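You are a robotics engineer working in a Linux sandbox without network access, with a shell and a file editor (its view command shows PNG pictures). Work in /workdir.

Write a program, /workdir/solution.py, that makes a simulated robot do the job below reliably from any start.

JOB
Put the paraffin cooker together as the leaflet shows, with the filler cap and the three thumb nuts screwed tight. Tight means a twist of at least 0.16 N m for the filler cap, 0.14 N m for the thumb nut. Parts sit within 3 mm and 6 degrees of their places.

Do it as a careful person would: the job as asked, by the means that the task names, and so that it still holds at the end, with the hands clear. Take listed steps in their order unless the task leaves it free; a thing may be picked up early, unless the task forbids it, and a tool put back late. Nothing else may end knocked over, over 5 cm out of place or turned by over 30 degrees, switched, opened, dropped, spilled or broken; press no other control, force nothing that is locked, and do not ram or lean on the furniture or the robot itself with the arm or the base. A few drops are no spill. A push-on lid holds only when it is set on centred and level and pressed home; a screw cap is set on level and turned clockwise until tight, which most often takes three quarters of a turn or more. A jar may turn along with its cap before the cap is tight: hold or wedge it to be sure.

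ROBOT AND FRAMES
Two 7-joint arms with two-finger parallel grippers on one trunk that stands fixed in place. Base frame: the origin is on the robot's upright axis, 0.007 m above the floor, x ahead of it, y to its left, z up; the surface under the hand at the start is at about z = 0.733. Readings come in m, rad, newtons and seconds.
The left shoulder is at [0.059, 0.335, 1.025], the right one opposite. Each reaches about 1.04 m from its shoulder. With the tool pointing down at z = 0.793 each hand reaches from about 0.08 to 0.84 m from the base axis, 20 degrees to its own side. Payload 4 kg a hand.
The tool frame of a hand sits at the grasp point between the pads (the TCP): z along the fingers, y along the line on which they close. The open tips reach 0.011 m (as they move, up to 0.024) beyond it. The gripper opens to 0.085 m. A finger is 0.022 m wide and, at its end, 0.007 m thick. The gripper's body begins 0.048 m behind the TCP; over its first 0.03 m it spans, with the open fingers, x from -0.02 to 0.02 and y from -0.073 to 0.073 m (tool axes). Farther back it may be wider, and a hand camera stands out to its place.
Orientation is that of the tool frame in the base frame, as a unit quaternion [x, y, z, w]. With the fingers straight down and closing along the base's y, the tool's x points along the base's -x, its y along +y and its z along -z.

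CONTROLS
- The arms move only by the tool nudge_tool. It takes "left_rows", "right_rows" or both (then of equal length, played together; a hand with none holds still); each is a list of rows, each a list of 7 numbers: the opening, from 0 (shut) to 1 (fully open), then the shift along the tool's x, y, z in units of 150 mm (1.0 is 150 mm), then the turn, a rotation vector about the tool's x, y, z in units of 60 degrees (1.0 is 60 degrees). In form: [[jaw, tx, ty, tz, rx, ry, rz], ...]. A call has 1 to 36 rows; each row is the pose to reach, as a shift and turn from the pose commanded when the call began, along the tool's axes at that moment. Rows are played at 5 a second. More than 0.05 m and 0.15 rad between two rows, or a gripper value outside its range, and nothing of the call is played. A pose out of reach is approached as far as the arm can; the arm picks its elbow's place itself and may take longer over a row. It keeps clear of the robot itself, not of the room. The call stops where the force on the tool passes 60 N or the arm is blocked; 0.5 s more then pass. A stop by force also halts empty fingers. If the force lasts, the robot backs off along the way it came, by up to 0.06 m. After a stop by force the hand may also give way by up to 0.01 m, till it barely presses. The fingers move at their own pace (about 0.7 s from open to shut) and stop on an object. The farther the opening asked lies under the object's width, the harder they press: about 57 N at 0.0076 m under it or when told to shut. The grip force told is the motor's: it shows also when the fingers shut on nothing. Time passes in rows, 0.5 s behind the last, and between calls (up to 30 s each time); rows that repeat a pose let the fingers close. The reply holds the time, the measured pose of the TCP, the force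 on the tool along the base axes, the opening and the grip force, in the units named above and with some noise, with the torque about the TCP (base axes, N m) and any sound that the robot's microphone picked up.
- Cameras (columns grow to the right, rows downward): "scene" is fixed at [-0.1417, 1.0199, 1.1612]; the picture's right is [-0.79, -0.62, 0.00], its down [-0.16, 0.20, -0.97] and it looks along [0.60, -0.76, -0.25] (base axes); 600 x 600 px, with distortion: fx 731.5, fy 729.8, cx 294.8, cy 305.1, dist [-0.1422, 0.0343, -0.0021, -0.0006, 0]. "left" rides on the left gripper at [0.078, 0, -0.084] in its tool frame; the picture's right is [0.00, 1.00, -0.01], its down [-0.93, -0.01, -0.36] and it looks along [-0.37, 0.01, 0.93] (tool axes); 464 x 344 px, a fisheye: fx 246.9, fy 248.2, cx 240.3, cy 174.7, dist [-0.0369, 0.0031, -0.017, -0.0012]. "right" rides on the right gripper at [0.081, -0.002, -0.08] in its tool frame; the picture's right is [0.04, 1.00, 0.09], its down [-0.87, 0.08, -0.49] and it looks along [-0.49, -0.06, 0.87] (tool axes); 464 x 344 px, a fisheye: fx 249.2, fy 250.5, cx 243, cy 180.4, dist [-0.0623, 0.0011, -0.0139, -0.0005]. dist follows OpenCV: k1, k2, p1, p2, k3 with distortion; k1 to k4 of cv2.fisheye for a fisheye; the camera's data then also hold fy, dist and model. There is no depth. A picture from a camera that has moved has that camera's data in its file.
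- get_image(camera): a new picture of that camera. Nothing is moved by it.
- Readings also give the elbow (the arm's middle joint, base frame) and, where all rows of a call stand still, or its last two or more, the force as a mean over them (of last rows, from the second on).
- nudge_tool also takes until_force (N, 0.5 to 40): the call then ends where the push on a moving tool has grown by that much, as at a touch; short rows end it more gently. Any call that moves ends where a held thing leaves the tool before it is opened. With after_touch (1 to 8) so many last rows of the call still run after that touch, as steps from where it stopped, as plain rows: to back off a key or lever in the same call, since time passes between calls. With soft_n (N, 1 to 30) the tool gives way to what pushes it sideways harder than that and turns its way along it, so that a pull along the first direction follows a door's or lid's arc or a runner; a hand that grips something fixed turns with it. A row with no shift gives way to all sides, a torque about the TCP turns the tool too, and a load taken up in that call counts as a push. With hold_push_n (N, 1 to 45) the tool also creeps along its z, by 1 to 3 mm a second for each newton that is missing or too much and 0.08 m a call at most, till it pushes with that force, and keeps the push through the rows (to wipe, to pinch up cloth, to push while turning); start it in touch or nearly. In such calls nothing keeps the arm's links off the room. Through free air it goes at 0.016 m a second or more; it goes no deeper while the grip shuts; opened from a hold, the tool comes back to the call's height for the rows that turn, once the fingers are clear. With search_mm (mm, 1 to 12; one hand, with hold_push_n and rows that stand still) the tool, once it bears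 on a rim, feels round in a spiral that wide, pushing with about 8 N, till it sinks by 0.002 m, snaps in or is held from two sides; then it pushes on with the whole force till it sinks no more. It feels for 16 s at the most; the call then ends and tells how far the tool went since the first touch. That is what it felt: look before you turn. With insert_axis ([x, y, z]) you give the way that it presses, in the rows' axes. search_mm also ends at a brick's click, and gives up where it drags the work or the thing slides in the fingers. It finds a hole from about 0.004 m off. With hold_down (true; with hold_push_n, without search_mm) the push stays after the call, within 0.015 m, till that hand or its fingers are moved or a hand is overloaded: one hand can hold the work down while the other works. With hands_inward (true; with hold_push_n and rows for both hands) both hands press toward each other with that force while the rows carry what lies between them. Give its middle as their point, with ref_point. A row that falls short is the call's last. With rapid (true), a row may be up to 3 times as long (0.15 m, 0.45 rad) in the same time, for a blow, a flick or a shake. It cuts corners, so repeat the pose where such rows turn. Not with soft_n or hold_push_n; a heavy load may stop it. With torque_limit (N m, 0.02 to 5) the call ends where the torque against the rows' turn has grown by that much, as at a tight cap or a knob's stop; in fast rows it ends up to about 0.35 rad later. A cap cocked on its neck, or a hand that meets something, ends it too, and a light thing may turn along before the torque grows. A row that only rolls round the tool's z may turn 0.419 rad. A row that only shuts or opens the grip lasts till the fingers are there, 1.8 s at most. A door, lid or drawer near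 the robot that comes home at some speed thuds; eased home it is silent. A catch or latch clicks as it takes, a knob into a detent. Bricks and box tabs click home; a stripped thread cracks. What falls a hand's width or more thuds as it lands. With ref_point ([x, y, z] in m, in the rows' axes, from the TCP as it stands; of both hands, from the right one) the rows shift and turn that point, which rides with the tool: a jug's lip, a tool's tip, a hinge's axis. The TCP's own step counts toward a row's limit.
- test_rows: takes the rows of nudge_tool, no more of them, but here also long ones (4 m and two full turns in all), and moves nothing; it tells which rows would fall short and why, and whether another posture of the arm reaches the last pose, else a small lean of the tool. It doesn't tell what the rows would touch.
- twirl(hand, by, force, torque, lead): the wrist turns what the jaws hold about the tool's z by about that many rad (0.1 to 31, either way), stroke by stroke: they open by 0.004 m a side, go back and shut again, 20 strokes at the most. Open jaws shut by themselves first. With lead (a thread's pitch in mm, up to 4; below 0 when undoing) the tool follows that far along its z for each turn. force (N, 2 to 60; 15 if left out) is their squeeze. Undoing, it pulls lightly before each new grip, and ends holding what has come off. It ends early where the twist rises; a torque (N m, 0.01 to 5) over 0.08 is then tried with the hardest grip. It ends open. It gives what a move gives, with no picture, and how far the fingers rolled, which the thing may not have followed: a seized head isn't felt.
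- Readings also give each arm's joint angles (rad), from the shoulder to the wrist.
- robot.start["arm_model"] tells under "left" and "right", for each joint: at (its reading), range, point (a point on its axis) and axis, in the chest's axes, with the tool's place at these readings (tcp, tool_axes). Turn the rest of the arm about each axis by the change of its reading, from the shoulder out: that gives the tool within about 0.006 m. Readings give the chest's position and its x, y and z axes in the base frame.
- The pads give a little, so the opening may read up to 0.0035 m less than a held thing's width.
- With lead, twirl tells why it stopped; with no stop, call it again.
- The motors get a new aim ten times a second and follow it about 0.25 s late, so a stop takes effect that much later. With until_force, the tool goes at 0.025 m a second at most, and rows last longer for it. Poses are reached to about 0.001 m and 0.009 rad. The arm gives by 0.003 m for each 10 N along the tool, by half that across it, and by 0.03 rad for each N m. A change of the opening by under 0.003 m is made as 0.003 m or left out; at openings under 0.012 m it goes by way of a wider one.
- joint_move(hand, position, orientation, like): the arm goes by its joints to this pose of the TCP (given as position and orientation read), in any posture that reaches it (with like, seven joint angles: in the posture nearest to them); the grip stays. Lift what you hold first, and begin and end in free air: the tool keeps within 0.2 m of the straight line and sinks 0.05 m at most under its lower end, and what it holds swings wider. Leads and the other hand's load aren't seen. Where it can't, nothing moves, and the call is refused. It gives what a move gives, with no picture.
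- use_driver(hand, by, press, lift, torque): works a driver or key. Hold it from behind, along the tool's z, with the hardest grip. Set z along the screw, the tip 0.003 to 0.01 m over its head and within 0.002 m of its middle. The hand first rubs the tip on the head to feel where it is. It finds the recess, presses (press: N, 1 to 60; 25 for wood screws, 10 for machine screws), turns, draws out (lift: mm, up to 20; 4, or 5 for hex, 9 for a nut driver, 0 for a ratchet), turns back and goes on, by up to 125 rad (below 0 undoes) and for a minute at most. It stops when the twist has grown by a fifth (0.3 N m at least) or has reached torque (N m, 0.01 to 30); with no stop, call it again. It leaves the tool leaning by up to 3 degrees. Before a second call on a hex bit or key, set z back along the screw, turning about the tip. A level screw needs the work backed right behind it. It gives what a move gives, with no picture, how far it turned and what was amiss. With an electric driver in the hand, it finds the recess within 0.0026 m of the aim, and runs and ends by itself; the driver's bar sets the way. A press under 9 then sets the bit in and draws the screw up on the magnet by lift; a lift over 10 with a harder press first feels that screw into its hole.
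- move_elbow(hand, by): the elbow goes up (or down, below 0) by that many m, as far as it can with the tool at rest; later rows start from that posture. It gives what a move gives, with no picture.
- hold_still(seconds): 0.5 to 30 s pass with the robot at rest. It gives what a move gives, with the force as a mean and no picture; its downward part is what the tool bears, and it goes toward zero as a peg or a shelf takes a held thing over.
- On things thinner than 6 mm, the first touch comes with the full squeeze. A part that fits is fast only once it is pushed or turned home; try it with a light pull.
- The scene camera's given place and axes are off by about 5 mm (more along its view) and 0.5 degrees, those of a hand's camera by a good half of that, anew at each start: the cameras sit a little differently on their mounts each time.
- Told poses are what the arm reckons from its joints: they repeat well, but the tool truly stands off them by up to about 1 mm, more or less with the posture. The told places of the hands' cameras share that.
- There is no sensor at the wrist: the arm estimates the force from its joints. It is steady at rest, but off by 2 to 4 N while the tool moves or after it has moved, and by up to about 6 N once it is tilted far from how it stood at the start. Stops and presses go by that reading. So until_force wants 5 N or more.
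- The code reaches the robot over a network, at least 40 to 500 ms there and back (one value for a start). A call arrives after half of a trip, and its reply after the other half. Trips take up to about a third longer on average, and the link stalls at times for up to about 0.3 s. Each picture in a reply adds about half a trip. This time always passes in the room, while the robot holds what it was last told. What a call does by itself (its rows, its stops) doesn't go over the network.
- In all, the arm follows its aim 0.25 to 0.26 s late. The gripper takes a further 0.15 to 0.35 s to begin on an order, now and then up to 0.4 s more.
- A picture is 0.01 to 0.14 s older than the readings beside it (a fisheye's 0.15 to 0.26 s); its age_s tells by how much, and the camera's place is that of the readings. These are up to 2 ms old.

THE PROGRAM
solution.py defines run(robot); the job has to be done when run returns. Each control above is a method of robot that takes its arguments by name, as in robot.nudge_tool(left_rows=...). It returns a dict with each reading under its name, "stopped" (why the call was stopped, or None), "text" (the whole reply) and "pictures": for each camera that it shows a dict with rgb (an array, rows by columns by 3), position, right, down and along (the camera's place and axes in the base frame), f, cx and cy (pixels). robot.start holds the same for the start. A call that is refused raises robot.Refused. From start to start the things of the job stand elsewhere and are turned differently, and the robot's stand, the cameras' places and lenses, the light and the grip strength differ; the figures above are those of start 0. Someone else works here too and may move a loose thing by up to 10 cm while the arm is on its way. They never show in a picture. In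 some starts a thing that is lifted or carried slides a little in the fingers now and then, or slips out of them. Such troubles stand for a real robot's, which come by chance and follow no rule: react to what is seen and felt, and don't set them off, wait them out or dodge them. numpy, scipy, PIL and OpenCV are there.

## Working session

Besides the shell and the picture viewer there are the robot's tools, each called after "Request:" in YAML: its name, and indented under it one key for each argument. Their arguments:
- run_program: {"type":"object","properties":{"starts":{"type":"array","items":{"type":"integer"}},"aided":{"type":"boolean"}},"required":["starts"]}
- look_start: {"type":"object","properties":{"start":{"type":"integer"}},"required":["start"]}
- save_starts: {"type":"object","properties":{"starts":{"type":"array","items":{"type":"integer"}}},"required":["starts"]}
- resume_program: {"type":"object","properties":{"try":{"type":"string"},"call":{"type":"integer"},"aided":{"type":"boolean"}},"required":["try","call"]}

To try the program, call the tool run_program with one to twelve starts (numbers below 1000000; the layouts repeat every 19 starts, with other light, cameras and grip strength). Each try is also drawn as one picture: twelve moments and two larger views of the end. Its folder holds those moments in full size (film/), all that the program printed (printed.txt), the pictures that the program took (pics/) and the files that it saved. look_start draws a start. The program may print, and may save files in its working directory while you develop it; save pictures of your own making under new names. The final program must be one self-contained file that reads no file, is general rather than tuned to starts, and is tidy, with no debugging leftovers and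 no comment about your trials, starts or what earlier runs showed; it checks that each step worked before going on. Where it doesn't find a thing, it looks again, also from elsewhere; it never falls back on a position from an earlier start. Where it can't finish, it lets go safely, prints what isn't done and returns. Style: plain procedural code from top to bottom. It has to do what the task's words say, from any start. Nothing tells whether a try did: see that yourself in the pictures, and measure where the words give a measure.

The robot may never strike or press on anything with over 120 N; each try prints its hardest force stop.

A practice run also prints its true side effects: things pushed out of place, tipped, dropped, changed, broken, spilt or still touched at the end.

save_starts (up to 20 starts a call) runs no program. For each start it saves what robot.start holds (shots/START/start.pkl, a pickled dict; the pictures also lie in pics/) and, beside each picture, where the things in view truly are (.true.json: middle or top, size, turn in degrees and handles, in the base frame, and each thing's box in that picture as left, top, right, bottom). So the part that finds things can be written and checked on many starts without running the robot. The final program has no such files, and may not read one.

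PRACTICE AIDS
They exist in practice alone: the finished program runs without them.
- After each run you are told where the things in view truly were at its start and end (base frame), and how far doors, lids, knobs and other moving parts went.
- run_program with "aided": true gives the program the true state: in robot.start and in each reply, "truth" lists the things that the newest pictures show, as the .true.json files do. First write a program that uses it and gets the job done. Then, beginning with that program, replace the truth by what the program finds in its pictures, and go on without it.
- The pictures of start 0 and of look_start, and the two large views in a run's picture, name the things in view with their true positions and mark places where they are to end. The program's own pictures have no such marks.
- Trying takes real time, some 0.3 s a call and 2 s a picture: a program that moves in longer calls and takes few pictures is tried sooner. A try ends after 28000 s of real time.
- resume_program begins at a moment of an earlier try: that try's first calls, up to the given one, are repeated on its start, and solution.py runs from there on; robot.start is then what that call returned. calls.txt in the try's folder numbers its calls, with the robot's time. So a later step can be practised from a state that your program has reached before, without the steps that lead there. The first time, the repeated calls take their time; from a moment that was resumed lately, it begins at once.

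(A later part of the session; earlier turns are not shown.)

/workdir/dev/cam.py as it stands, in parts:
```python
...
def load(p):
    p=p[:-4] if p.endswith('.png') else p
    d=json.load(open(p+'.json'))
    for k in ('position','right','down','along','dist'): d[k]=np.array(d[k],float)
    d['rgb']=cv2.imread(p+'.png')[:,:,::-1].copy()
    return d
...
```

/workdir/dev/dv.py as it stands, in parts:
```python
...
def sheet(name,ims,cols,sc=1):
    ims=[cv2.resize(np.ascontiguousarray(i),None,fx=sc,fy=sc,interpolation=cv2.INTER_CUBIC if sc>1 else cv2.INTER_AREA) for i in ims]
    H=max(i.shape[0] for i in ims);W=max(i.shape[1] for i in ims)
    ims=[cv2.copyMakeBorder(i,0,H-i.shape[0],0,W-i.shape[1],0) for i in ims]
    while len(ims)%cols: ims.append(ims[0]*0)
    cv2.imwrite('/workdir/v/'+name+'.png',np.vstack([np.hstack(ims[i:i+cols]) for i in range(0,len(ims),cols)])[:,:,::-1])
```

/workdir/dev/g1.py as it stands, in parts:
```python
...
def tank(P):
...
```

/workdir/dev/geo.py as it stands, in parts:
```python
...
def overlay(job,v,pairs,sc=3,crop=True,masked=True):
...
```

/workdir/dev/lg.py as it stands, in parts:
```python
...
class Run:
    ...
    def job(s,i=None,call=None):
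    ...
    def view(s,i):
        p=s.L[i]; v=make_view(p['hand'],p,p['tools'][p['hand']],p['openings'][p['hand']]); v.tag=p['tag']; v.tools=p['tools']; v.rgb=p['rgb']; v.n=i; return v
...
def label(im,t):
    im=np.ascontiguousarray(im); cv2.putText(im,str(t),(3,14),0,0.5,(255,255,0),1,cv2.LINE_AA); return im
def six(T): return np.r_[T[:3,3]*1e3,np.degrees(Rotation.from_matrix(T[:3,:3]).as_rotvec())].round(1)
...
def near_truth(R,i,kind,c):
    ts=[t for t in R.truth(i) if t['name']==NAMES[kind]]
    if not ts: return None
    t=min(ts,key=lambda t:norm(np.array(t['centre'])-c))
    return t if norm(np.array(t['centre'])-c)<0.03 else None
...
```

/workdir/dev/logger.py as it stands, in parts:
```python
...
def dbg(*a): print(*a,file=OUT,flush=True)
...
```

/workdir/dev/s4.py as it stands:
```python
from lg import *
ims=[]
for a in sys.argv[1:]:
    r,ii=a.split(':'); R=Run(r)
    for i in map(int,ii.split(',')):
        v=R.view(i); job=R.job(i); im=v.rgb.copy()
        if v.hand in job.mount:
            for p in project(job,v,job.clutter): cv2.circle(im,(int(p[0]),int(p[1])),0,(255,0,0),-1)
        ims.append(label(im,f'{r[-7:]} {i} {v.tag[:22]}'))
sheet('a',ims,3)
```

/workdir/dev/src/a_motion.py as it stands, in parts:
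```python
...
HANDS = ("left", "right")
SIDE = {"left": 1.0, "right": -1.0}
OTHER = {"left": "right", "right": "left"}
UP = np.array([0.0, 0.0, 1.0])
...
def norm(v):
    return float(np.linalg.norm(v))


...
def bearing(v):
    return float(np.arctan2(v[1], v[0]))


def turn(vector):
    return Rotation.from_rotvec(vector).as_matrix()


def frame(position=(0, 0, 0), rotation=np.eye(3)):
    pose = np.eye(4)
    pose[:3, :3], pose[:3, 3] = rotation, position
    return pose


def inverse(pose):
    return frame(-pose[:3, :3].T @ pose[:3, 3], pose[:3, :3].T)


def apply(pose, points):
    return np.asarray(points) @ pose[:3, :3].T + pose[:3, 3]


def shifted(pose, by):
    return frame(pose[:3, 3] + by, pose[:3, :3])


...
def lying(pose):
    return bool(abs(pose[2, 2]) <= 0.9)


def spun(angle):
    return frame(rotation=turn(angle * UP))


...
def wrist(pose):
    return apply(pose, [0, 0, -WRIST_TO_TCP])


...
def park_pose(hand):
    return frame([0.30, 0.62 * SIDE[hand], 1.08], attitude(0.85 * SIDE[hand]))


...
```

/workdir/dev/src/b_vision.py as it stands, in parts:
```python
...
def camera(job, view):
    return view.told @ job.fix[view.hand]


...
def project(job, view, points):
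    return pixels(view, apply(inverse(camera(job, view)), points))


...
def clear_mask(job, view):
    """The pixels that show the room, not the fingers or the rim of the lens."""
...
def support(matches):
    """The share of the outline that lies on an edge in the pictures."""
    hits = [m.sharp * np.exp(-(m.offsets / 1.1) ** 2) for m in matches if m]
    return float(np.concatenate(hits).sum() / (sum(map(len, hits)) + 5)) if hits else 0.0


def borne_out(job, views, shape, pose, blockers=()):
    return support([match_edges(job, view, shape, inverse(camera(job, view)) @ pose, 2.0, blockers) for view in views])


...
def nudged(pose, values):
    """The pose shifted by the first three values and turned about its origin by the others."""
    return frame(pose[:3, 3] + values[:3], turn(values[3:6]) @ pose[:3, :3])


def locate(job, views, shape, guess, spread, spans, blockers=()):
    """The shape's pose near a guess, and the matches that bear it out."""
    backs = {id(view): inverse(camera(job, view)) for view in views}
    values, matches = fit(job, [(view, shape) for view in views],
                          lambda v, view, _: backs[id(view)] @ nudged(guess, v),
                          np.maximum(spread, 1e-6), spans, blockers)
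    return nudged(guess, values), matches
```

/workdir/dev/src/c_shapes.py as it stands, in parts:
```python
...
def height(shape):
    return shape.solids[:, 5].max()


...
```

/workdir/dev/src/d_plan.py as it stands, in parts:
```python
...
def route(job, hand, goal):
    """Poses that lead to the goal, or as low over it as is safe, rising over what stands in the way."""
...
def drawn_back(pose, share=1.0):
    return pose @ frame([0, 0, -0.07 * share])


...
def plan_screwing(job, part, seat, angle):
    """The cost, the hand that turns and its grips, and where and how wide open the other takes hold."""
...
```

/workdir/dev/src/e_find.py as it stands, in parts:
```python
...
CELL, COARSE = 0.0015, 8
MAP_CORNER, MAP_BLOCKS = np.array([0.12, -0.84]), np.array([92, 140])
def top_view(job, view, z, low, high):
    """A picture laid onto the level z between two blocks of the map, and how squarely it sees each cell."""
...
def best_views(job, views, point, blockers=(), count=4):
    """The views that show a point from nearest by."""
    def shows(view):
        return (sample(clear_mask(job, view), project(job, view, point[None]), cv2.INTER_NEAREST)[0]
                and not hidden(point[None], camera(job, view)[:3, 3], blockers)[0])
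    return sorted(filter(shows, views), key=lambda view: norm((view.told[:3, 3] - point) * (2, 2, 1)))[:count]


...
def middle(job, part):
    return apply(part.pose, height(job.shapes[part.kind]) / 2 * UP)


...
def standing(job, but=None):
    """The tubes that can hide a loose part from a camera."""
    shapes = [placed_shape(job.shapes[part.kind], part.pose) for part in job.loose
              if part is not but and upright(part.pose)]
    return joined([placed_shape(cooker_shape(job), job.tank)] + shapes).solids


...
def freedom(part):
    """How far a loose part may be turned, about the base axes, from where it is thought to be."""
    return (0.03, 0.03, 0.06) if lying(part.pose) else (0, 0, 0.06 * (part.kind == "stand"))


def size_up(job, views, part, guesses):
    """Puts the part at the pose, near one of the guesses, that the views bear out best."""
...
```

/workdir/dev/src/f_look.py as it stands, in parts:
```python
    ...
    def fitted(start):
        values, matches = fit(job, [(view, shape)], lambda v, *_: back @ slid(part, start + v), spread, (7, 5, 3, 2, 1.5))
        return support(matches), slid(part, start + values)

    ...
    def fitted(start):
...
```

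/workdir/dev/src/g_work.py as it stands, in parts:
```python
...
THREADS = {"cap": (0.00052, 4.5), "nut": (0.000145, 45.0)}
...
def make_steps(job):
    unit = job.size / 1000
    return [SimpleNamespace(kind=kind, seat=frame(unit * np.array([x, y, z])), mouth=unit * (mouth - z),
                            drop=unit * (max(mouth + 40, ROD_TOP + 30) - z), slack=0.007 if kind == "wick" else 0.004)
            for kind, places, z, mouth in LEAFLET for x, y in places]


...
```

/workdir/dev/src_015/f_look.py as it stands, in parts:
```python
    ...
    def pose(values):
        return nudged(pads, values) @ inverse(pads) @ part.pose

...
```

```bash
cd /workdir/dev && export OMP_NUM_THREADS=1 && grep -n -A3 -m1 SHORT ../runs/017_start75/dbg.txt | cut -c1-250 | head -3;  grep -n -B3 -m1 Traceback ../runs/017_start75/dbg.txt | cut -c1-400; cat > q1.py <<'E'
from lg import *
R=Run('017_start83'); job=R.job(43)
T=R.L[43]['tools']['right']; print('83 lean',np.arccos(-T[2,2]),job.table,job.size, (inverse(job.tank)@T)[:3,3], np.degrees(bearing((inverse(job.tank)@T)[:3,1])))
R=Run('017_start85'); job=R.job(call=830)
step=make_steps(job)[len(job.fitted)-1]; lead,needed=THREADS['nut']; seat=shifted(step.seat,-job.size*lead*needed*UP)
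cost,hand,grips,hold,op=plan_screwing(job,job.fitted[-1],seat,needed)
h=OTHER[hand]; g=drawn_back(job.tank@hold); print(cost,hand,len(grips),six(g),np.arccos(-g[2,2]),norm(wrist(g)-job.shoulder[h]))
for k in HANDS:
    P=park_pose(k); job.reply[k+'_position']=P[:3,3]; job.reply[k+'_orientation']=Rotation.from_matrix(P[:3,:3]).as_quat()
print([round(norm(wrist(p)-job.shoulder[h]),2) for p in route(job,h,g)])
print([wrist(p).round(2) for p in route(job,h,g)][::4])
a=0.421;b=0.314; print(np.sqrt(a*a+b*b+2*a*b*np.cos(2.5307)))
E
python q1.py; python s4.py 017_start83:42,43,44
```

```text
63:   #114 rise/swing r t242 W288 p [0.4646, 0.1698, 1.0718] F [-3.5, -1.7, -0.6] Tz 0.1 w 0.0729 e [ -0.8  -1.9 -12.8] SHORT {'right hand out of reach, approached as far as the arm can': 'row 6 (row 6: joint 4, 6 at its end (1 is at the shoulder); s
64-of reach, approached as far as the arm can: row 6 (row 6: joint 4, 6 at its end (1 is at the shoulder); short by 0.013 m and 0.0 rad)
65-right joints allow a turn about the tool's z of: [2.443, -3.491]
83 lean 0.2995449117935136 0.7364069905267514 0.9720752711940879 [ 0.0035 -0.0021  0.1291] 60.25214538148331
3.9064820341626025 left 45 [304.2 -41.8 859.1 143.2  -0.2 108.9] 1.29999993293114 0.3080963780770868
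[0.52, 0.52, 0.5, 0.47, 0.44, 0.41, 0.37, 0.34, 0.31, 0.28, 0.25, 0.22, 0.2, 0.18, 0.16, 0.16, 0.16, 0.17, 0.19, 0.21, 0.24, 0.27, 0.31, 0.31, 0.31]
[array([ 0.3 , -0.62,  1.39]), array([ 0.24, -0.54,  1.36]), array([ 0.17, -0.43,  1.3 ]), array([ 0.11, -0.32,  1.22]), array([ 0.05, -0.21,  1.12]), array([ 0.02, -0.1 ,  1.01]), array([ 0.01, -0.04,  0.95])]
0.24344853018726348
```

View /workdir/v/a.png

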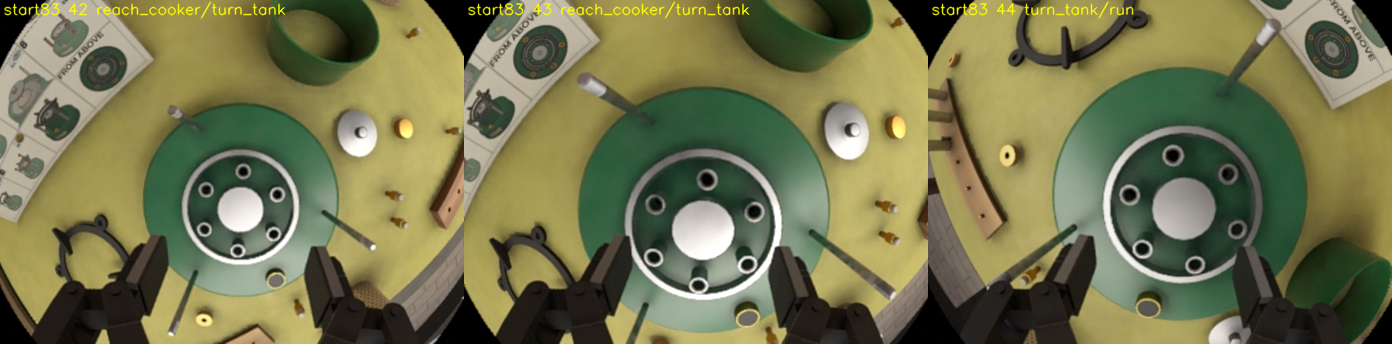

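```bash
cd /workdir/dev && export OMP_NUM_THREADS=1 && cat dv.py | head -40; cat > q2.py <<'E'
from lg import *
import glob,os
out=[]
for d in sorted(glob.glob('/workdir/runs/01[4-7]_start*')):
    if not os.path.exists(d+'/log.pkl'): continue
    L,_=pickle.load(open(d+'/log.pkl','rb'))
    W=[(round(np.hypot(*wrist(p['tools'][h])[:2]),3),h,tuple(wrist(p['tools'][h]).round(2)),round(norm(wrist(p['tools'][h])-np.array([.059,.335*SIDE[h],1.025])),3),p['tag'][:20]) for p in L for h in HANDS]
    out.append((min(W),d[-11:])); 
    m=min(W,key=lambda w:w[3])
    if m[3]<0.3: print('near shoulder',d[-11:],m[3],m[4])
for o in sorted(out)[:10]: print(o[1],o[0][0],o[0][1],np.array(o[0][2]),o[0][3:])
E
python q2.py; grep -n -B4 -m1 "did not get" ../runs/017_start75/dbg.txt | cut -c1-300; grep -E "SHORT" ../runs/017_start75/dbg.txt | tail -2 | cut -c1-330
```

```text
import pickle,cv2,numpy as np,glob,sys,os
np.set_printoptions(precision=4,suppress=True,linewidth=200)
def lib(parts='abcdefg'):
    g={}
    for f in sorted(glob.glob('/workdir/dev/src/*.py')):
        if os.path.basename(f)[0] in parts: exec(compile(open(f).read(),f,'exec'),g)
    return g
def loadlog(run):
    L,ex=pickle.load(open(f'/workdir/runs/{run}/log.pkl','rb'))
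    for p in L:
        if 'png' in p: p['rgb']=cv2.imdecode(p.pop('png'),1)
    return L,ex
def sheet(name,ims,cols,sc=1):
    ims=[cv2.resize(np.ascontiguousarray(i),None,fx=sc,fy=sc,interpolation=cv2.INTER_CUBIC if sc>1 else cv2.INTER_AREA) for i in ims]
    H=max(i.shape[0] for i in ims);W=max(i.shape[1] for i in ims)
    ims=[cv2.copyMakeBorder(i,0,H-i.shape[0],0,W-i.shape[1],0) for i in ims]
    while len(ims)%cols: ims.append(ims[0]*0)
    cv2.imwrite('/workdir/v/'+name+'.png',np.vstack([np.hstack(ims[i:i+cols]) for i in range(0,len(ims),cols)])[:,:,::-1])
near shoulder 015_start39 0.276 look_from/pick/fit_p
near shoulder 015_start44 0.279 pick/fit_part/persis
near shoulder 015_start48 0.292 pick/fit_part/persis
near shoulder 015_start52 0.284 look_from/pick/fit_p
near shoulder 015_start53 0.298 look_from/pick/fit_p
near shoulder 016_start58 0.287 look_from/check_arou
near shoulder 016_start60 0.298 look_from/check_arou
near shoulder 016_start63 0.252 look_from/pick/drop_
near shoulder 016_start69 0.28 reach_cooker/screw/p
near shoulder 017_start75 0.268 look_from/pick/drop_
near shoulder 017_start76 0.257 look_from/examine/se
near shoulder 017_start77 0.236 look_from/examine/se
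near shoulder 017_start80 0.276 look_from/examine/se
near shoulder 017_start85 0.255 look_from/pick/fit_p
near shoulder 017_start88 0.269 look_from/pick/drop_
016_start56 0.037 right [0.03 0.02 0.99] (0.361, 'reach_cooker/screw/p')
016_start58 0.232 left [ 0.23 -0.04  1.26] (0.477, 'look_from/check_arou')
017_start77 0.233 left [ 0.23 -0.04  1.26] (0.475, 'look_from/check_arou')
017_start85 0.234 left [ 0.23 -0.02  1.27] (0.466, 'look_from/check_arou')
016_start60 0.234 left [ 0.23 -0.    0.96] (0.387, 'reach_cooker/screw/p')
015_start39 0.278 left [ 0.26 -0.09  1.14] (0.489, 'look_from/pick/fit_p')
016_start57 0.28 left [0.28 0.05 1.25] (0.424, 'look_from/survey/tak')
015_start50 0.28 right [ 0.28 -0.05  1.26] (0.43, 'look_from/survey/tak')
015_start54 0.281 left [0.28 0.05 1.26] (0.429, 'look_from/survey/tak')
017_start76 0.281 right [ 0.28 -0.05  1.25] (0.422, 'look_from/survey/tak')
   #114 rise/swing r t242 W288 p [0.4646, 0.1698, 1.0718] F [-3.5, -1.7, -0.6] Tz 0.1 w 0.0729 e [ -0.8  -1.9 -12.8] SHORT {'right hand out of reach, approached as far as the arm can': 'row 6 (row 6: joint 4, 6 at its end (1 is at the shoulder); short by 0.013 m and 0.0 rad)'}
   #220 travel/look_from l t462 W531 p [0.1967, 0.3531, 0.9124] F [-1.0, 0.4, 0.1] Tz 0.08 w 0.0851 e [-0.2  0.5 67.1] SHORT {'left hand out of reach, approached as far as the arm can': 'row 9 (row 9: joint 4 at its end (1 is at the shoulder); short by 0.008 m and 0.0 rad)'}
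```

```bash
cd /workdir/dev && export OMP_NUM_THREADS=1 && grep -n "def overlay" -A12 geo.py; cat > q3.py <<'E'
from lg import *
import re
rows=[];ims=[]
for run in ['017_start76','017_start77','017_start80','017_start85','017_start79','017_start88','017_start83']:
    R=Run(run); seen=[]
    for l in open(f'/workdir/runs/{run}/dbg.txt'):
        m=re.match(r'\s+EXAMINED (\D+) (\d+) \[(.*?)\] \[(.*?)\] .* -> (\S+)',l)
        if not m or float(m[5])<0.15: continue
        kind,i=m[1],int(m[2]); c=np.array(m[3].split(),float); a=np.array(m[4].split(),float)
        if sum(k==kind and norm(c-d)<0.01 for k,d in seen)>=1: continue
        seen.append((kind,c))
        job=R.job(i); views=[R.view(i),R.view(i+1)]; shape=job.shapes[kind]
        g=frame(c)@(spun(bearing(a))@frame(rotation=turn([0,np.pi/2,0])) if abs(a[2])<.5 else np.eye(4))@frame(-height(shape)/2*UP)
        part=NS(kind=kind,pose=g); size_up(job,views,part,[nudged(g,b) for b in (0.0005,0.0005,0,0,0,0.01)*np.random.randn(6,6)])
        s=[borne_out(job,views,shape,part.pose@frame(d*height(shape)*UP)) for d in (-1.2,1.2)]
        t=near_truth(R,i,kind,c)
        rows.append((kind,lying(g),part.score,s,t is not None,run[-2:],i,c))
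for r in sorted(rows,key=lambda r:(r[0],r[1],r[2]-np.mean(r[3]))): print(r[0],'L' if r[1] else 'U','%.2f (%.2f %.2f) -> %.2f'%(r[2],*r[3],r[2]-max(r[3])),'T' if r[4] else '-',r[5],r[6],r[7][:2])
E
python q3.py
```

```text
49:def overlay(job,v,pairs,sc=3,crop=True,masked=True):
50-    im=cv2.resize(v.rgb,None,fx=sc,fy=sc,interpolation=cv2.INTER_CUBIC);A=[]
51-    for s,T in pairs:
52-        m=match_edges(job,v,s,T,2,masked=masked and s.name!='pads')
53-        if not m: continue
54-        for p,o,sh in zip((m.places+0.5)*sc-0.5,m.offsets,m.sharp):
55-            cv2.circle(im,(int(p[0]*16),int(p[1]*16)),10,(0,80,255) if abs(o)<1 and sh>0.4 else (255,0,0),-1,cv2.LINE_AA,4);A.append(p)
56-    if crop and A:
57-        A=np.array(A);lo=np.maximum(A.min(0)-10*sc,0).astype(int);hi=(A.max(0)+10*sc).astype(int);im=im[lo[1]:hi[1],lo[0]:hi[0]]
58-    return im
59-def fixof(P,pre): return frame([P[pre+k] for k in 'xyz'],turn([P[pre+k] for k in 'abc']))
cap U 0.57 (0.17 0.27) -> 0.30 T 79 93 [ 0.582 -0.348]
cap U 0.61 (0.22 0.28) -> 0.33 T 83 97 [ 0.628 -0.272]
cap U 0.59 (0.18 0.24) -> 0.35 T 88 94 [ 0.451 -0.203]
nut U 0.19 (0.12 0.09) -> 0.07 - 85 451 [ 0.759 -0.065]
nut U 0.28 (0.12 0.09) -> 0.15 - 76 309 [0.421 0.216]
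nut U 0.52 (0.11 0.18) -> 0.34 - 79 97 [ 0.504 -0.041]
nut U 0.54 (0.12 0.16) -> 0.38 - 83 99 [0.62  0.107]
nut U 0.64 (0.19 0.29) -> 0.35 - 88 98 [0.699 0.245]
nut U 0.64 (0.17 0.15) -> 0.46 - 88 96 [0.396 0.127]
nut U 0.62 (0.12 0.17) -> 0.46 - 83 101 [0.603 0.323]
nut U 0.68 (0.16 0.23) -> 0.45 - 79 91 [0.591 0.305]
nut U 0.68 (0.15 0.13) -> 0.53 - 79 95 [0.481 0.022]
nut L 0.27 (0.11 0.02) -> 0.16 - 85 322 [0.73  0.235]
nut L 0.35 (0.19 0.02) -> 0.16 - 85 406 [0.375 0.152]
nut L 0.30 (0.05 0.04) -> 0.25 - 76 307 [ 0.503 -0.098]
nut L 0.32 (0.07 0.04) -> 0.25 - 76 115 [ 0.513 -0.106]
nut L 0.38 (0.12 0.06) -> 0.26 - 76 711 [ 0.488 -0.084]
nut L 0.33 (0.04 0.02) -> 0.29 - 85 455 [0.741 0.201]
nut L 0.33 (0.03 0.03) -> 0.30 - 85 449 [0.752 0.173]
nut L 0.41 (0.08 0.09) -> 0.32 - 76 119 [ 0.485 -0.279]
nut L 0.46 (0.11 0.08) -> 0.35 - 88 92 [0.44  0.295]
nut L 0.43 (0.05 0.02) -> 0.38 - 85 457 [0.719 0.262]
nut L 0.48 (0.14 0.03) -> 0.35 - 85 116 [ 0.572 -0.02 ]
nut L 0.45 (0.01 0.06) -> 0.39 - 76 435 [ 0.424 -0.623]
nut L 0.51 (0.02 0.03) -> 0.48 - 85 324 [0.391 0.115]
nut L 0.50 (0.01 0.01) -> 0.49 - 77 628 [0.394 0.059]
nut L 0.55 (0.05 0.06) -> 0.49 - 77 108 [0.404 0.252]
nut L 0.60 (0.10 0.04) -> 0.50 - 77 177 [0.383 0.073]
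nut L 0.62 (0.10 0.08) -> 0.52 - 77 691 [0.394 0.166]
nut L 0.62 (0.09 0.07) -> 0.53 - 77 427 [0.399 0.205]
nut L 0.63 (0.06 0.06) -> 0.57 - 77 302 [0.397 0.195]
nut L 0.63 (0.07 0.02) -> 0.56 - 83 95 [0.561 0.119]
spacer L 0.35 (0.29 0.02) -> 0.06 - 80 364 [0.382 0.736]
spacer L 0.37 (0.01 0.30) -> 0.06 - 77 106 [0.393 0.055]
spacer L 0.45 (0.36 0.08) -> 0.09 - 85 110 [ 0.384 -0.367]
spacer L 0.39 (0.30 0.01) -> 0.09 - 77 630 [0.397 0.219]
spacer L 0.42 (0.31 0.02) -> 0.11 - 77 181 [0.378 0.057]
spacer L 0.40 (0.24 0.01) -> 0.15 - 76 109 [0.556 0.211]
spacer L 0.57 (0.01 0.01) -> 0.56 T 77 300 [0.718 0.362]
spacer L 0.63 (0.05 0.02) -> 0.58 T 85 114 [0.716 0.137]
spacer L 0.64 (0.04 0.02) -> 0.60 T 80 106 [0.699 0.287]
wick U 0.20 (0.09 0.04) -> 0.11 - 77 124 [0.619 0.392]
wick L 0.16 (0.14 0.20) -> -0.04 - 76 386 [0.853 0.111]
wick L 0.19 (0.17 0.21) -> -0.02 - 77 839 [0.833 0.025]
wick L 0.18 (0.17 0.17) -> 0.02 - 76 914 [0.846 0.145]
wick L 0.17 (0.13 0.16) -> 0.01 - 77 314 [ 0.358 -0.332]
wick L 0.20 (0.15 0.18) -> 0.03 - 77 508 [0.84  0.088]
wick L 0.19 (0.12 0.16) -> 0.03 - 77 514 [0.844 0.137]
wick L 0.18 (0.13 0.12) -> 0.05 - 77 908 [ 0.382 -0.408]
wick L 0.19 (0.13 0.13) -> 0.06 - 76 916 [0.821 0.257]
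wick L 0.21 (0.14 0.15) -> 0.06 - 77 116 [0.834 0.054]
wick L 0.20 (0.14 0.13) -> 0.07 - 76 449 [0.844 0.166]
wick L 0.20 (0.12 0.13) -> 0.08 - 76 315 [0.861 0.076]
wick L 0.16 (0.06 0.09) -> 0.07 - 77 906 [0.406 0.182]
wick L 0.21 (0.15 0.10) -> 0.06 - 77 110 [0.846 0.157]
wick L 0.19 (0.14 0.01) -> 0.04 - 77 512 [0.386 0.032]
wick L 0.22 (0.12 0.09) -> 0.10 - 77 510 [ 0.805 -0.179]
wick L 0.21 (0.06 0.12) -> 0.09 - 76 317 [0.864 0.062]
wick L 0.25 (0.14 0.12) -> 0.12 - 77 318 [ 0.821 -0.05 ]
wick L 0.22 (0.06 0.10) -> 0.12 - 77 195 [0.721 0.366]
wick L 0.22 (0.04 0.11) -> 0.11 - 77 506 [0.398 0.107]
wick L 0.21 (0.09 0.02) -> 0.11 - 76 313 [0.873 0.029]
wick L 0.26 (0.12 0.10) -> 0.14 - 77 441 [ 0.817 -0.077]
wick L 0.24 (0.16 0.01) -> 0.09 - 77 183 [0.743 0.366]
wick L 0.20 (0.04 0.02) -> 0.15 - 77 835 [0.726 0.819]
wick L 0.24 (0.12 0.01) -> 0.12 - 77 112 [0.695 0.364]
wick L 0.20 (0.01 0.03) -> 0.17 - 76 388 [0.364 0.636]
wick L 0.24 (0.11 0.01) -> 0.13 - 76 845 [0.837 0.191]
wick L 0.22 (0.01 0.02) -> 0.20 T 77 114 [ 0.393 -0.611]
wick L 0.26 (0.01 0.02) -> 0.24 T 77 120 [0.489 0.138]
wick L 0.29 (0.01 0.01) -> 0.28 T 76 111 [0.557 0.474]
wick L 0.33 (0.07 0.02) -> 0.26 T 76 107 [ 0.523 -0.386]
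wick L 0.31 (0.02 0.03) -> 0.29 T 80 112 [ 0.599 -0.499]
wick L 0.31 (0.03 0.02) -> 0.29 T 80 108 [ 0.544 -0.072]
wick L 0.31 (0.02 0.02) -> 0.29 T 77 118 [ 0.52 -0.44]
wick L 0.36 (0.02 0.02) -> 0.34 T 85 106 [ 0.67  -0.032]
wick L 0.38 (0.02 0.01) -> 0.36 T 76 105 [ 0.536 -0.519]
wick L 0.39 (0.01 0.01) -> 0.38 T 85 112 [0.534 0.491]
wick L 0.48 (0.03 0.10) -> 0.38 T 80 222 [0.573 0.169]
wick L 0.45 (0.03 0.01) -> 0.42 T 85 108 [0.598 0.152]
wick L 0.50 (0.02 0.02) -> 0.47 T 80 110 [0.576 0.156]
```

```bash
cd /workdir/dev && export OMP_NUM_THREADS=1 && cat > q4.py <<'E'
from lg import *
import re
ims=[]
for run,ii in [('017_start77',(114,120,302)),('017_start76',(111,435,119)),('017_start80',(112,)),('017_start85',(116,324,457)),('017_start88',(92,)),('017_start83',(95,))]:
    R=Run(run)
    for l in open(f'/workdir/runs/{run}/dbg.txt'):
        m=re.match(r'\s+EXAMINED (\D+) (\d+) \[(.*?)\] \[(.*?)\] .* -> (\S+)',l)
        if not m or int(m[2]) not in ii: continue
        kind,i=m[1],int(m[2]); c=np.array(m[3].split(),float); a=np.array(m[4].split(),float)
        job=R.job(i); views=[R.view(i),R.view(i+1)]; shape=job.shapes[kind]
        g=frame(c)@(spun(bearing(a))@frame(rotation=turn([0,np.pi/2,0])) if abs(a[2])<.5 else np.eye(4))@frame(-height(shape)/2*UP)
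        part=NS(kind=kind,pose=g); size_up(job,views,part,[nudged(g,b) for b in (0.0005,0.0005,0,0,0,0.01)*np.random.randn(6,6)])
        v=views[0]; im=overlay(job,v,[(shape,inverse(camera(job,v))@part.pose)],sc=3,crop=False)
        p=(project(job,v,c[None])[0]*3).astype(int); im=np.pad(im,((130,130),(130,130),(0,0)))[p[1]:p[1]+260,p[0]:p[0]+260]
        ims.append(label(im,f'{run[-2:]} {i} {part.score:.2f}'))
sheet('a',ims,4)
E
python q4.py
```

```text
(no output)
```

View /workdir/v/a.png

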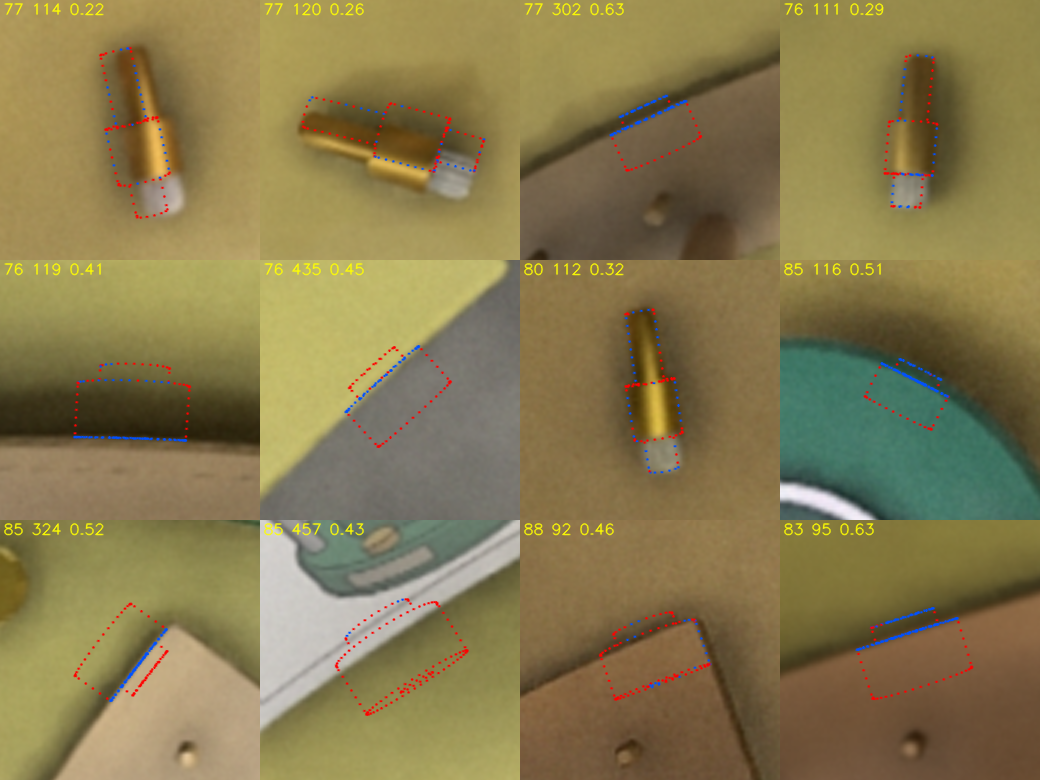

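```bash
cd /workdir/dev && export OMP_NUM_THREADS=1 && for s in 75 77 79 80 83 85 88; do echo "== $s"; grep -E "^DROPPED nut|^      nut" ../runs/017_start$s/dbg.txt | head -8 | sed -E 's/ +/ /g' | tr '\n' ';'; echo; done; ls ../runs/017_start83; cat > q5.py <<'E'
from lg import *
ims=[]
for run in sys.argv[1:]:
    R=Run(run); idx=[i for i,p in enumerate(R.L) if 'survey' in p['tag']]
    idx=[i for i in idx if i>42][:36]; job=R.job(idx[-1])
    acc=np.zeros((*(MAP_BLOCKS*COARSE),3),'f4'); best=np.zeros(MAP_BLOCKS*COARSE,'f4')
    for i in idx:
        im,w=top_view(job,R.view(i),job.table+0.008,np.array([0,0]),MAP_BLOCKS); m=w>best; acc[m]=im[m]; best[m]=w[m]
    ims.append(label(np.uint8(acc[::-1,::-1][190:660,:760]),run))
sheet('a',ims,2)
E
python q5.py 017_start77 017_start83 017_start85 017_start88
```

```text
== 75
 nut [271.5 416.5 742.3 0. 0. -0. ] 0.74; nut [369.1 345.6 753.3 0. 0. 0. ] 0.65; nut [437. 349.1 742.9 0. -0. -0. ] 0.58;DROPPED nut [ 600.9 383.8 769.5 -155.3 -6.9 -85.1]; nut [ 724.1 661.6 755.1 -126.9 4.8 123.3] 0.59;
== 77
 nut [394.7 348.7 749.1 0. 0. -0. ] 0.67; nut [335.5 -62.8 748.9 -0. 0. 0. ] 0.60; nut [507.2 303.5 749. -0. -0. -0. ] 0.58;DROPPED nut [ 600.3 383.7 775.6 -155.5 -7.3 -84.9]; nut [ 390.9 72.4 758.6 -124.2 6.3 124.3] 0.60; nut [386.3 60.2 761.6 4.9 89.8 -4.9] 0.41; nut [ 390.3 67.2 758. -123. 6.3 125.5] 0.56; nut [ 390.7 72.1 759.1 -122.9 6.7 125.2] 0.52;
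== 79
 nut [442.1 -72.8 745.2 -0. -0. 0. ] 0.64; nut [591.8 305.1 745.5 0. -0. -0. ] 0.64; nut [481.9 22.1 745.4 0. -0. -0. ] 0.58; nut [504.3 -40.5 745.3 -0. 0. -0. ] 0.53;
== 80
 nut [756.4 293.5 730.7 0. -0. -0. ] 0.66; nut [457.2 186.2 731.2 0. 0. -0. ] 0.64; nut [509.5 194.6 743. -0. 0. -0. ] 0.59;DROPPED nut [ 528.4 599.7 756.1 -142.1 -37.2 -77.5]; nut [563.8 618.4 730.6 -0. -0. -0. ] 0.64;
== 83
 nut [620.3 106.6 735.6 0. 0. -0. ] 0.56; nut [465.3 -2.4 735.3 -0. 0. -0. ] 0.51; nut [603.4 322.5 735.2 0. 0. -0. ] 0.49;DROPPED nut [ 672.2 -503.9 761.5 150. -20.6 82.5]; nut [ 568.4 118.3 748.3 -123.8 5.4 125.6] 0.63;
== 85
 nut [315. 114.2 732.7 0. 0. 0. ] 0.66; nut [432.8 133.4 732.4 -0. 0. -0. ] 0.61; nut [637.8 49.3 733.1 0. -0. -0. ] 0.61;DROPPED nut [ 743.6 -70.8 758. -147.7 -26.8 -80.3]; nut [ 579.6 -20.3 807.3 128.6 0.9 -125.3] 0.52; nut [383.9 114. 743.6 -8.3 88.5 8.4] 0.49; nut [ 390.3 121.4 743.2 122.1 12.6 -120.1] 0.67; nut [ 382.9 154. 742.7 121.2 13.4 -120.1] 0.41;
== 88
 nut [396.3 126.9 745.1 0. 0. -0. ] 0.66; nut [538.8 319.4 744.7 -0. 0. -0. ] 0.64; nut [699.6 244.4 745.6 0. -0. -0. ] 0.63;DROPPED nut [ 695.5 336. 771.8 -158. 0.4 -86. ]; nut [ 447.2 297.2 755.5 117.1 17.5 -119. ] 0.42;
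calls.txt
dbg.txt
film
film.png
log.pkl
pics
printed.txt
solution.py
```

View /workdir/v/a.png

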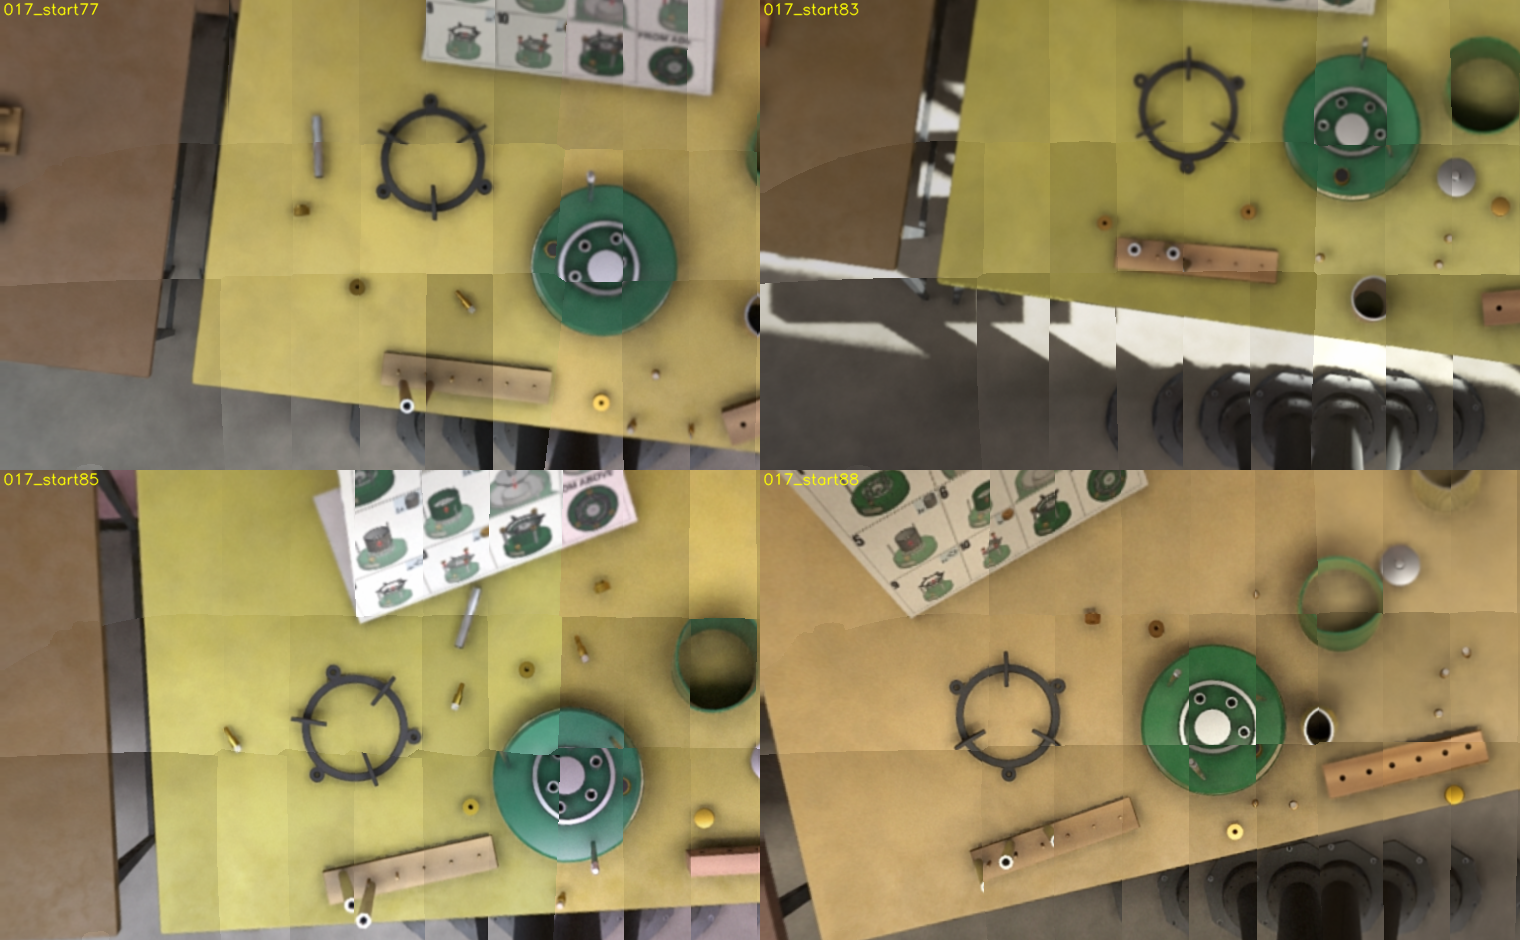

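```bash
cd /workdir/dev && export OMP_NUM_THREADS=1 && cat > q6.py <<'E'
from lg import *
import re
def evenness(matches):
    ms=[m for m in matches if m]
    if not ms: return 0.
    n=np.concatenate([m.normals for m in ms]); h=np.concatenate([m.sharp*np.exp(-(m.offsets/1.1)**2) for m in ms])
    return float(np.linalg.eigvals(np.linalg.solve(n.T@n+2*np.eye(2),(n.T*h)@n)).real.min())
def best(job,views,kind,g,jit):
    shape=job.shapes[kind]; part=NS(kind=kind,pose=g); c=middle(job,part); bl=standing(job,part)
    views=best_views(job,views,c+0.01*UP,bl,5); cen=shifted(g,-c)
    G=[shifted(nudged(np.eye(4),b)@e,c) for e in (cen,spun(np.pi)@cen) for b in np.array(jit)*np.random.randn(12,6)]
    T=[locate(job,views,shape,g,(0.002,0.002,0.002,*freedom(part)),(3,2,1.5),bl) for g in G]
    p,m=max(T,key=lambda t:support(t[1])+evenness(t[1]))
    return p,support(m),evenness(m)
if __name__=='__main__':
  rows=[]
  for run in sys.argv[1:]:
    R=Run(run); seen=[]
    for l in open(f'/workdir/runs/{run}/dbg.txt'):
        m=re.match(r'\s+EXAMINED (\D+) (\d+) \[(.*?)\] \[(.*?)\] .* -> (\S+)',l)
        if not m or float(m[5])<0.15: continue
        kind,i=m[1],int(m[2]); c=np.array(m[3].split(),float); a=np.array(m[4].split(),float)
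        if any(k==kind and norm(c-d)<0.01 for k,d in seen): continue
        seen.append((kind,c))
        job=R.job(i); views=[R.view(i),R.view(i+1)]; shape=job.shapes[kind]
        g=frame(c)@(spun(bearing(a))@frame(rotation=turn([0,np.pi/2,0])) if abs(a[2])<.5 else np.eye(4))@frame(-height(shape)/2*UP)
        p,s,e=best(job,views,kind,g,(0.002,0.002,0,0,0,0.08))
        rows.append((kind+('L' if lying(g) else 'U'),e,s,near_truth(R,i,kind,c) is not None,run[-2:],i))
  for k in sorted({r[0] for r in rows}): print(k,' '.join('%.2f/%.2f%s'%(r[1],r[2],'T' if r[3] else f'({r[4]}:{r[5]})' if r[1]>0.12 else '') for r in sorted(rows) if r[0]==k))
E
python q6.py 017_start76 017_start80 017_start85 017_start79 > /tmp/a1 & python q6.py 017_start77 017_start88 017_start83 017_start75 >/tmp/a2; wait; cat /tmp/a1 /tmp/a2
```

```text
capU 0.56/0.59T
nutL 0.01/0.53 0.01/0.33 0.01/0.34 0.02/0.41 0.02/0.32 0.03/0.38 0.03/0.52 0.03/0.52 0.03/0.41 0.04/0.46 0.04/0.33 0.09/0.28
nutU 0.17/0.19(85:451) 0.20/0.27(76:309) 0.50/0.53(79:97) 0.67/0.68(79:95) 0.68/0.69(79:91)
spacerL 0.04/0.45 0.05/0.35 0.33/0.40(76:109) 0.57/0.63T 0.59/0.64T
wickL 0.01/0.19 0.01/0.18 0.02/0.19 0.02/0.22 0.04/0.20 0.05/0.16 0.12/0.24(76:845) 0.16/0.31T 0.18/0.21(76:388) 0.18/0.21(76:313) 0.19/0.32T 0.22/0.36T 0.24/0.29T 0.30/0.32T 0.32/0.39T 0.32/0.38T 0.39/0.45T 0.41/0.48T 0.44/0.51T
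capU 0.49/0.59T 0.60/0.61T
nutL 0.02/0.59 0.03/0.63 0.03/0.50 0.04/0.60 0.05/0.62 0.05/0.63 0.06/0.64 0.19/0.55(77:108) 0.25/0.45(88:92)
nutU 0.51/0.54(83:99) 0.62/0.65(88:96) 0.63/0.63(83:101) 0.64/0.64(88:98)
spacerL 0.04/0.37 0.14/0.39(77:630) 0.30/0.42(77:181) 0.56/0.58T
wickL 0.00/0.21 0.00/0.18 0.01/0.23 0.01/0.22 0.01/0.17 0.01/0.17 0.01/0.25 0.01/0.21 0.02/0.25 0.02/0.19 0.02/0.20 0.05/0.19 0.06/0.25 0.06/0.20 0.06/0.15 0.08/0.24 0.16/0.22T 0.20/0.21(77:835) 0.24/0.25T 0.24/0.32T
wickU 0.16/0.21(77:124)
```

```bash
cd /workdir/dev && export OMP_NUM_THREADS=1 && python - <<'E'
s=open('q6.py').read()
s=s.replace("if __name__","""def stands_out(job,view,kind,pose,k=10,th=12):
    mask=np.ones(view.image.shape[:2],np.uint8)
    cv2.fillConvexPoly(mask,cv2.convexHull(np.int32(project(job,view,apply(pose,job.shapes[kind].skin)).round())),0)
    away=cv2.distanceTransform(mask,cv2.DIST_L2,3)*norm((view.told-pose)[:3,3])/view.focal[0]
    clear=clear_mask(job,view)>0
    ins,out=view.image[(away==0)&clear],view.image[(away>0.003)&(away<0.009)&clear]
    if len(ins)<5: return 0.
    return float(np.mean(KDTree(out).query(ins,[len(out)//100+1])[0]>th))
if __name__""").replace("p,s,e=best(job,views,kind,g,(0.002,0.002,0,0,0,0.08))","p,s,e=best(job,views,kind,g,(0.002,0.002,0,0,0,0.08)); e=np.mean([stands_out(job,v,kind,p) for v in best_views(job,views,c+0.01*UP)])")
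open('q6.py','w').write(s)
E
python q6.py 017_start76 017_start80 017_start85 017_start79 > /tmp/a1 & python q6.py 017_start77 017_start88 017_start83 017_start75 >/tmp/a2; wait; cat /tmp/a1 /tmp/a2
```

```text
capU 0.99/0.59T
nutL 0.00/0.32 0.00/0.55 0.00/0.37 0.00/0.48 0.02/0.55 0.04/0.52 0.05/0.44 0.05/0.45 0.06/0.32 0.07/0.29 0.07/0.27 0.12/0.31(76:115)
nutU 0.67/0.20(85:451) 0.91/0.26(76:309) 0.99/0.52(79:97) 1.00/0.69(79:95) 1.00/0.68(79:91)
spacerL 0.00/0.40 0.04/0.45 0.05/0.35 0.92/0.64T 0.96/0.62T
wickL 0.03/0.21 0.04/0.24 0.04/0.15 0.05/0.20 0.11/0.19 0.15/0.18(76:388) 0.16/0.18(76:914) 0.20/0.20(76:315) 0.27/0.21(76:317) 0.73/0.28T 0.77/0.27T 0.87/0.33T 0.90/0.32T 0.92/0.38T 0.92/0.39T 0.92/0.45T 0.93/0.51T 0.94/0.36T 0.96/0.49T
capU 0.99/0.61T 1.00/0.59T
nutL 0.00/0.49 0.00/0.55 0.00/0.60 0.00/0.62 0.00/0.63 0.00/0.63 0.00/0.64 0.02/0.45 0.03/0.60
nutU 0.94/0.54(83:99) 0.98/0.63(83:101) 0.98/0.64(88:98) 0.99/0.65(88:96)
spacerL 0.00/0.39 0.09/0.42 0.30/0.36(77:106) 0.95/0.58T
wickL 0.00/0.16 0.00/0.18 0.00/0.18 0.00/0.20 0.00/0.21 0.01/0.20 0.02/0.19 0.02/0.19 0.03/0.22 0.04/0.21 0.08/0.19 0.12/0.25(77:441) 0.12/0.20(77:110) 0.16/0.25(77:318) 0.21/0.22(77:510) 0.30/0.25(77:183) 0.33/0.24(77:112) 0.88/0.25T 0.92/0.22T 0.92/0.32T
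wickU 0.52/0.20(77:124)
```

```bash
cd /workdir/dev && export OMP_NUM_THREADS=1 && cat > q7.py <<'E'
from lg import *
import re,glob
ims=[]
for d in sorted(glob.glob('/workdir/runs/01[3-7]_start*')):
    if not os.path.exists(d+'/dbg.txt'): continue
    ls=open(d+'/dbg.txt').read().split('\n'); R=None; last=None
    for j,l in enumerate(ls):
        if 'slipped out' in l and 'slipped out' not in ls[j-1]:
            k=[x for x in ls[max(j-4,0):j] if x.startswith('   #')][-1]
            m=re.match(r'   #(\d+) (\S+) (\w) .*? p \[(.*?)\]',k); call=int(m[1]); p=np.array(m[4].split(','),float)
            try: R=R or Run(d.split('/')[-1])
            except Exception: continue
            idx=[i for i,q in enumerate(R.L) if 'survey' in q['tag'] and q['call']>call][:36]
            if not idx: continue
            try: job=R.job(idx[-1])
            except Exception as e: continue
            kind=re.search(r'the (.*) slipped',l)[1]
            c=np.array([p[0],p[1],job.table]); v=best_views(job,[R.view(i) for i in idx],c)[0]
            q=project(job,v,c[None])[0].astype(int); im=np.pad(v.rgb,((65,65),(65,65),(0,0)))[q[1]:q[1]+130,q[0]:q[0]+130]
            ims.append(label(cv2.resize(im,None,fx=1.8,fy=1.8,interpolation=cv2.INTER_CUBIC),f'{d[-2:]} {kind[:6]} {m[2][:6]} {1000*(p[2]-job.table):.0f}'))
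sheet('a',ims,6)
E
python q7.py
```

```text
(no output)
```

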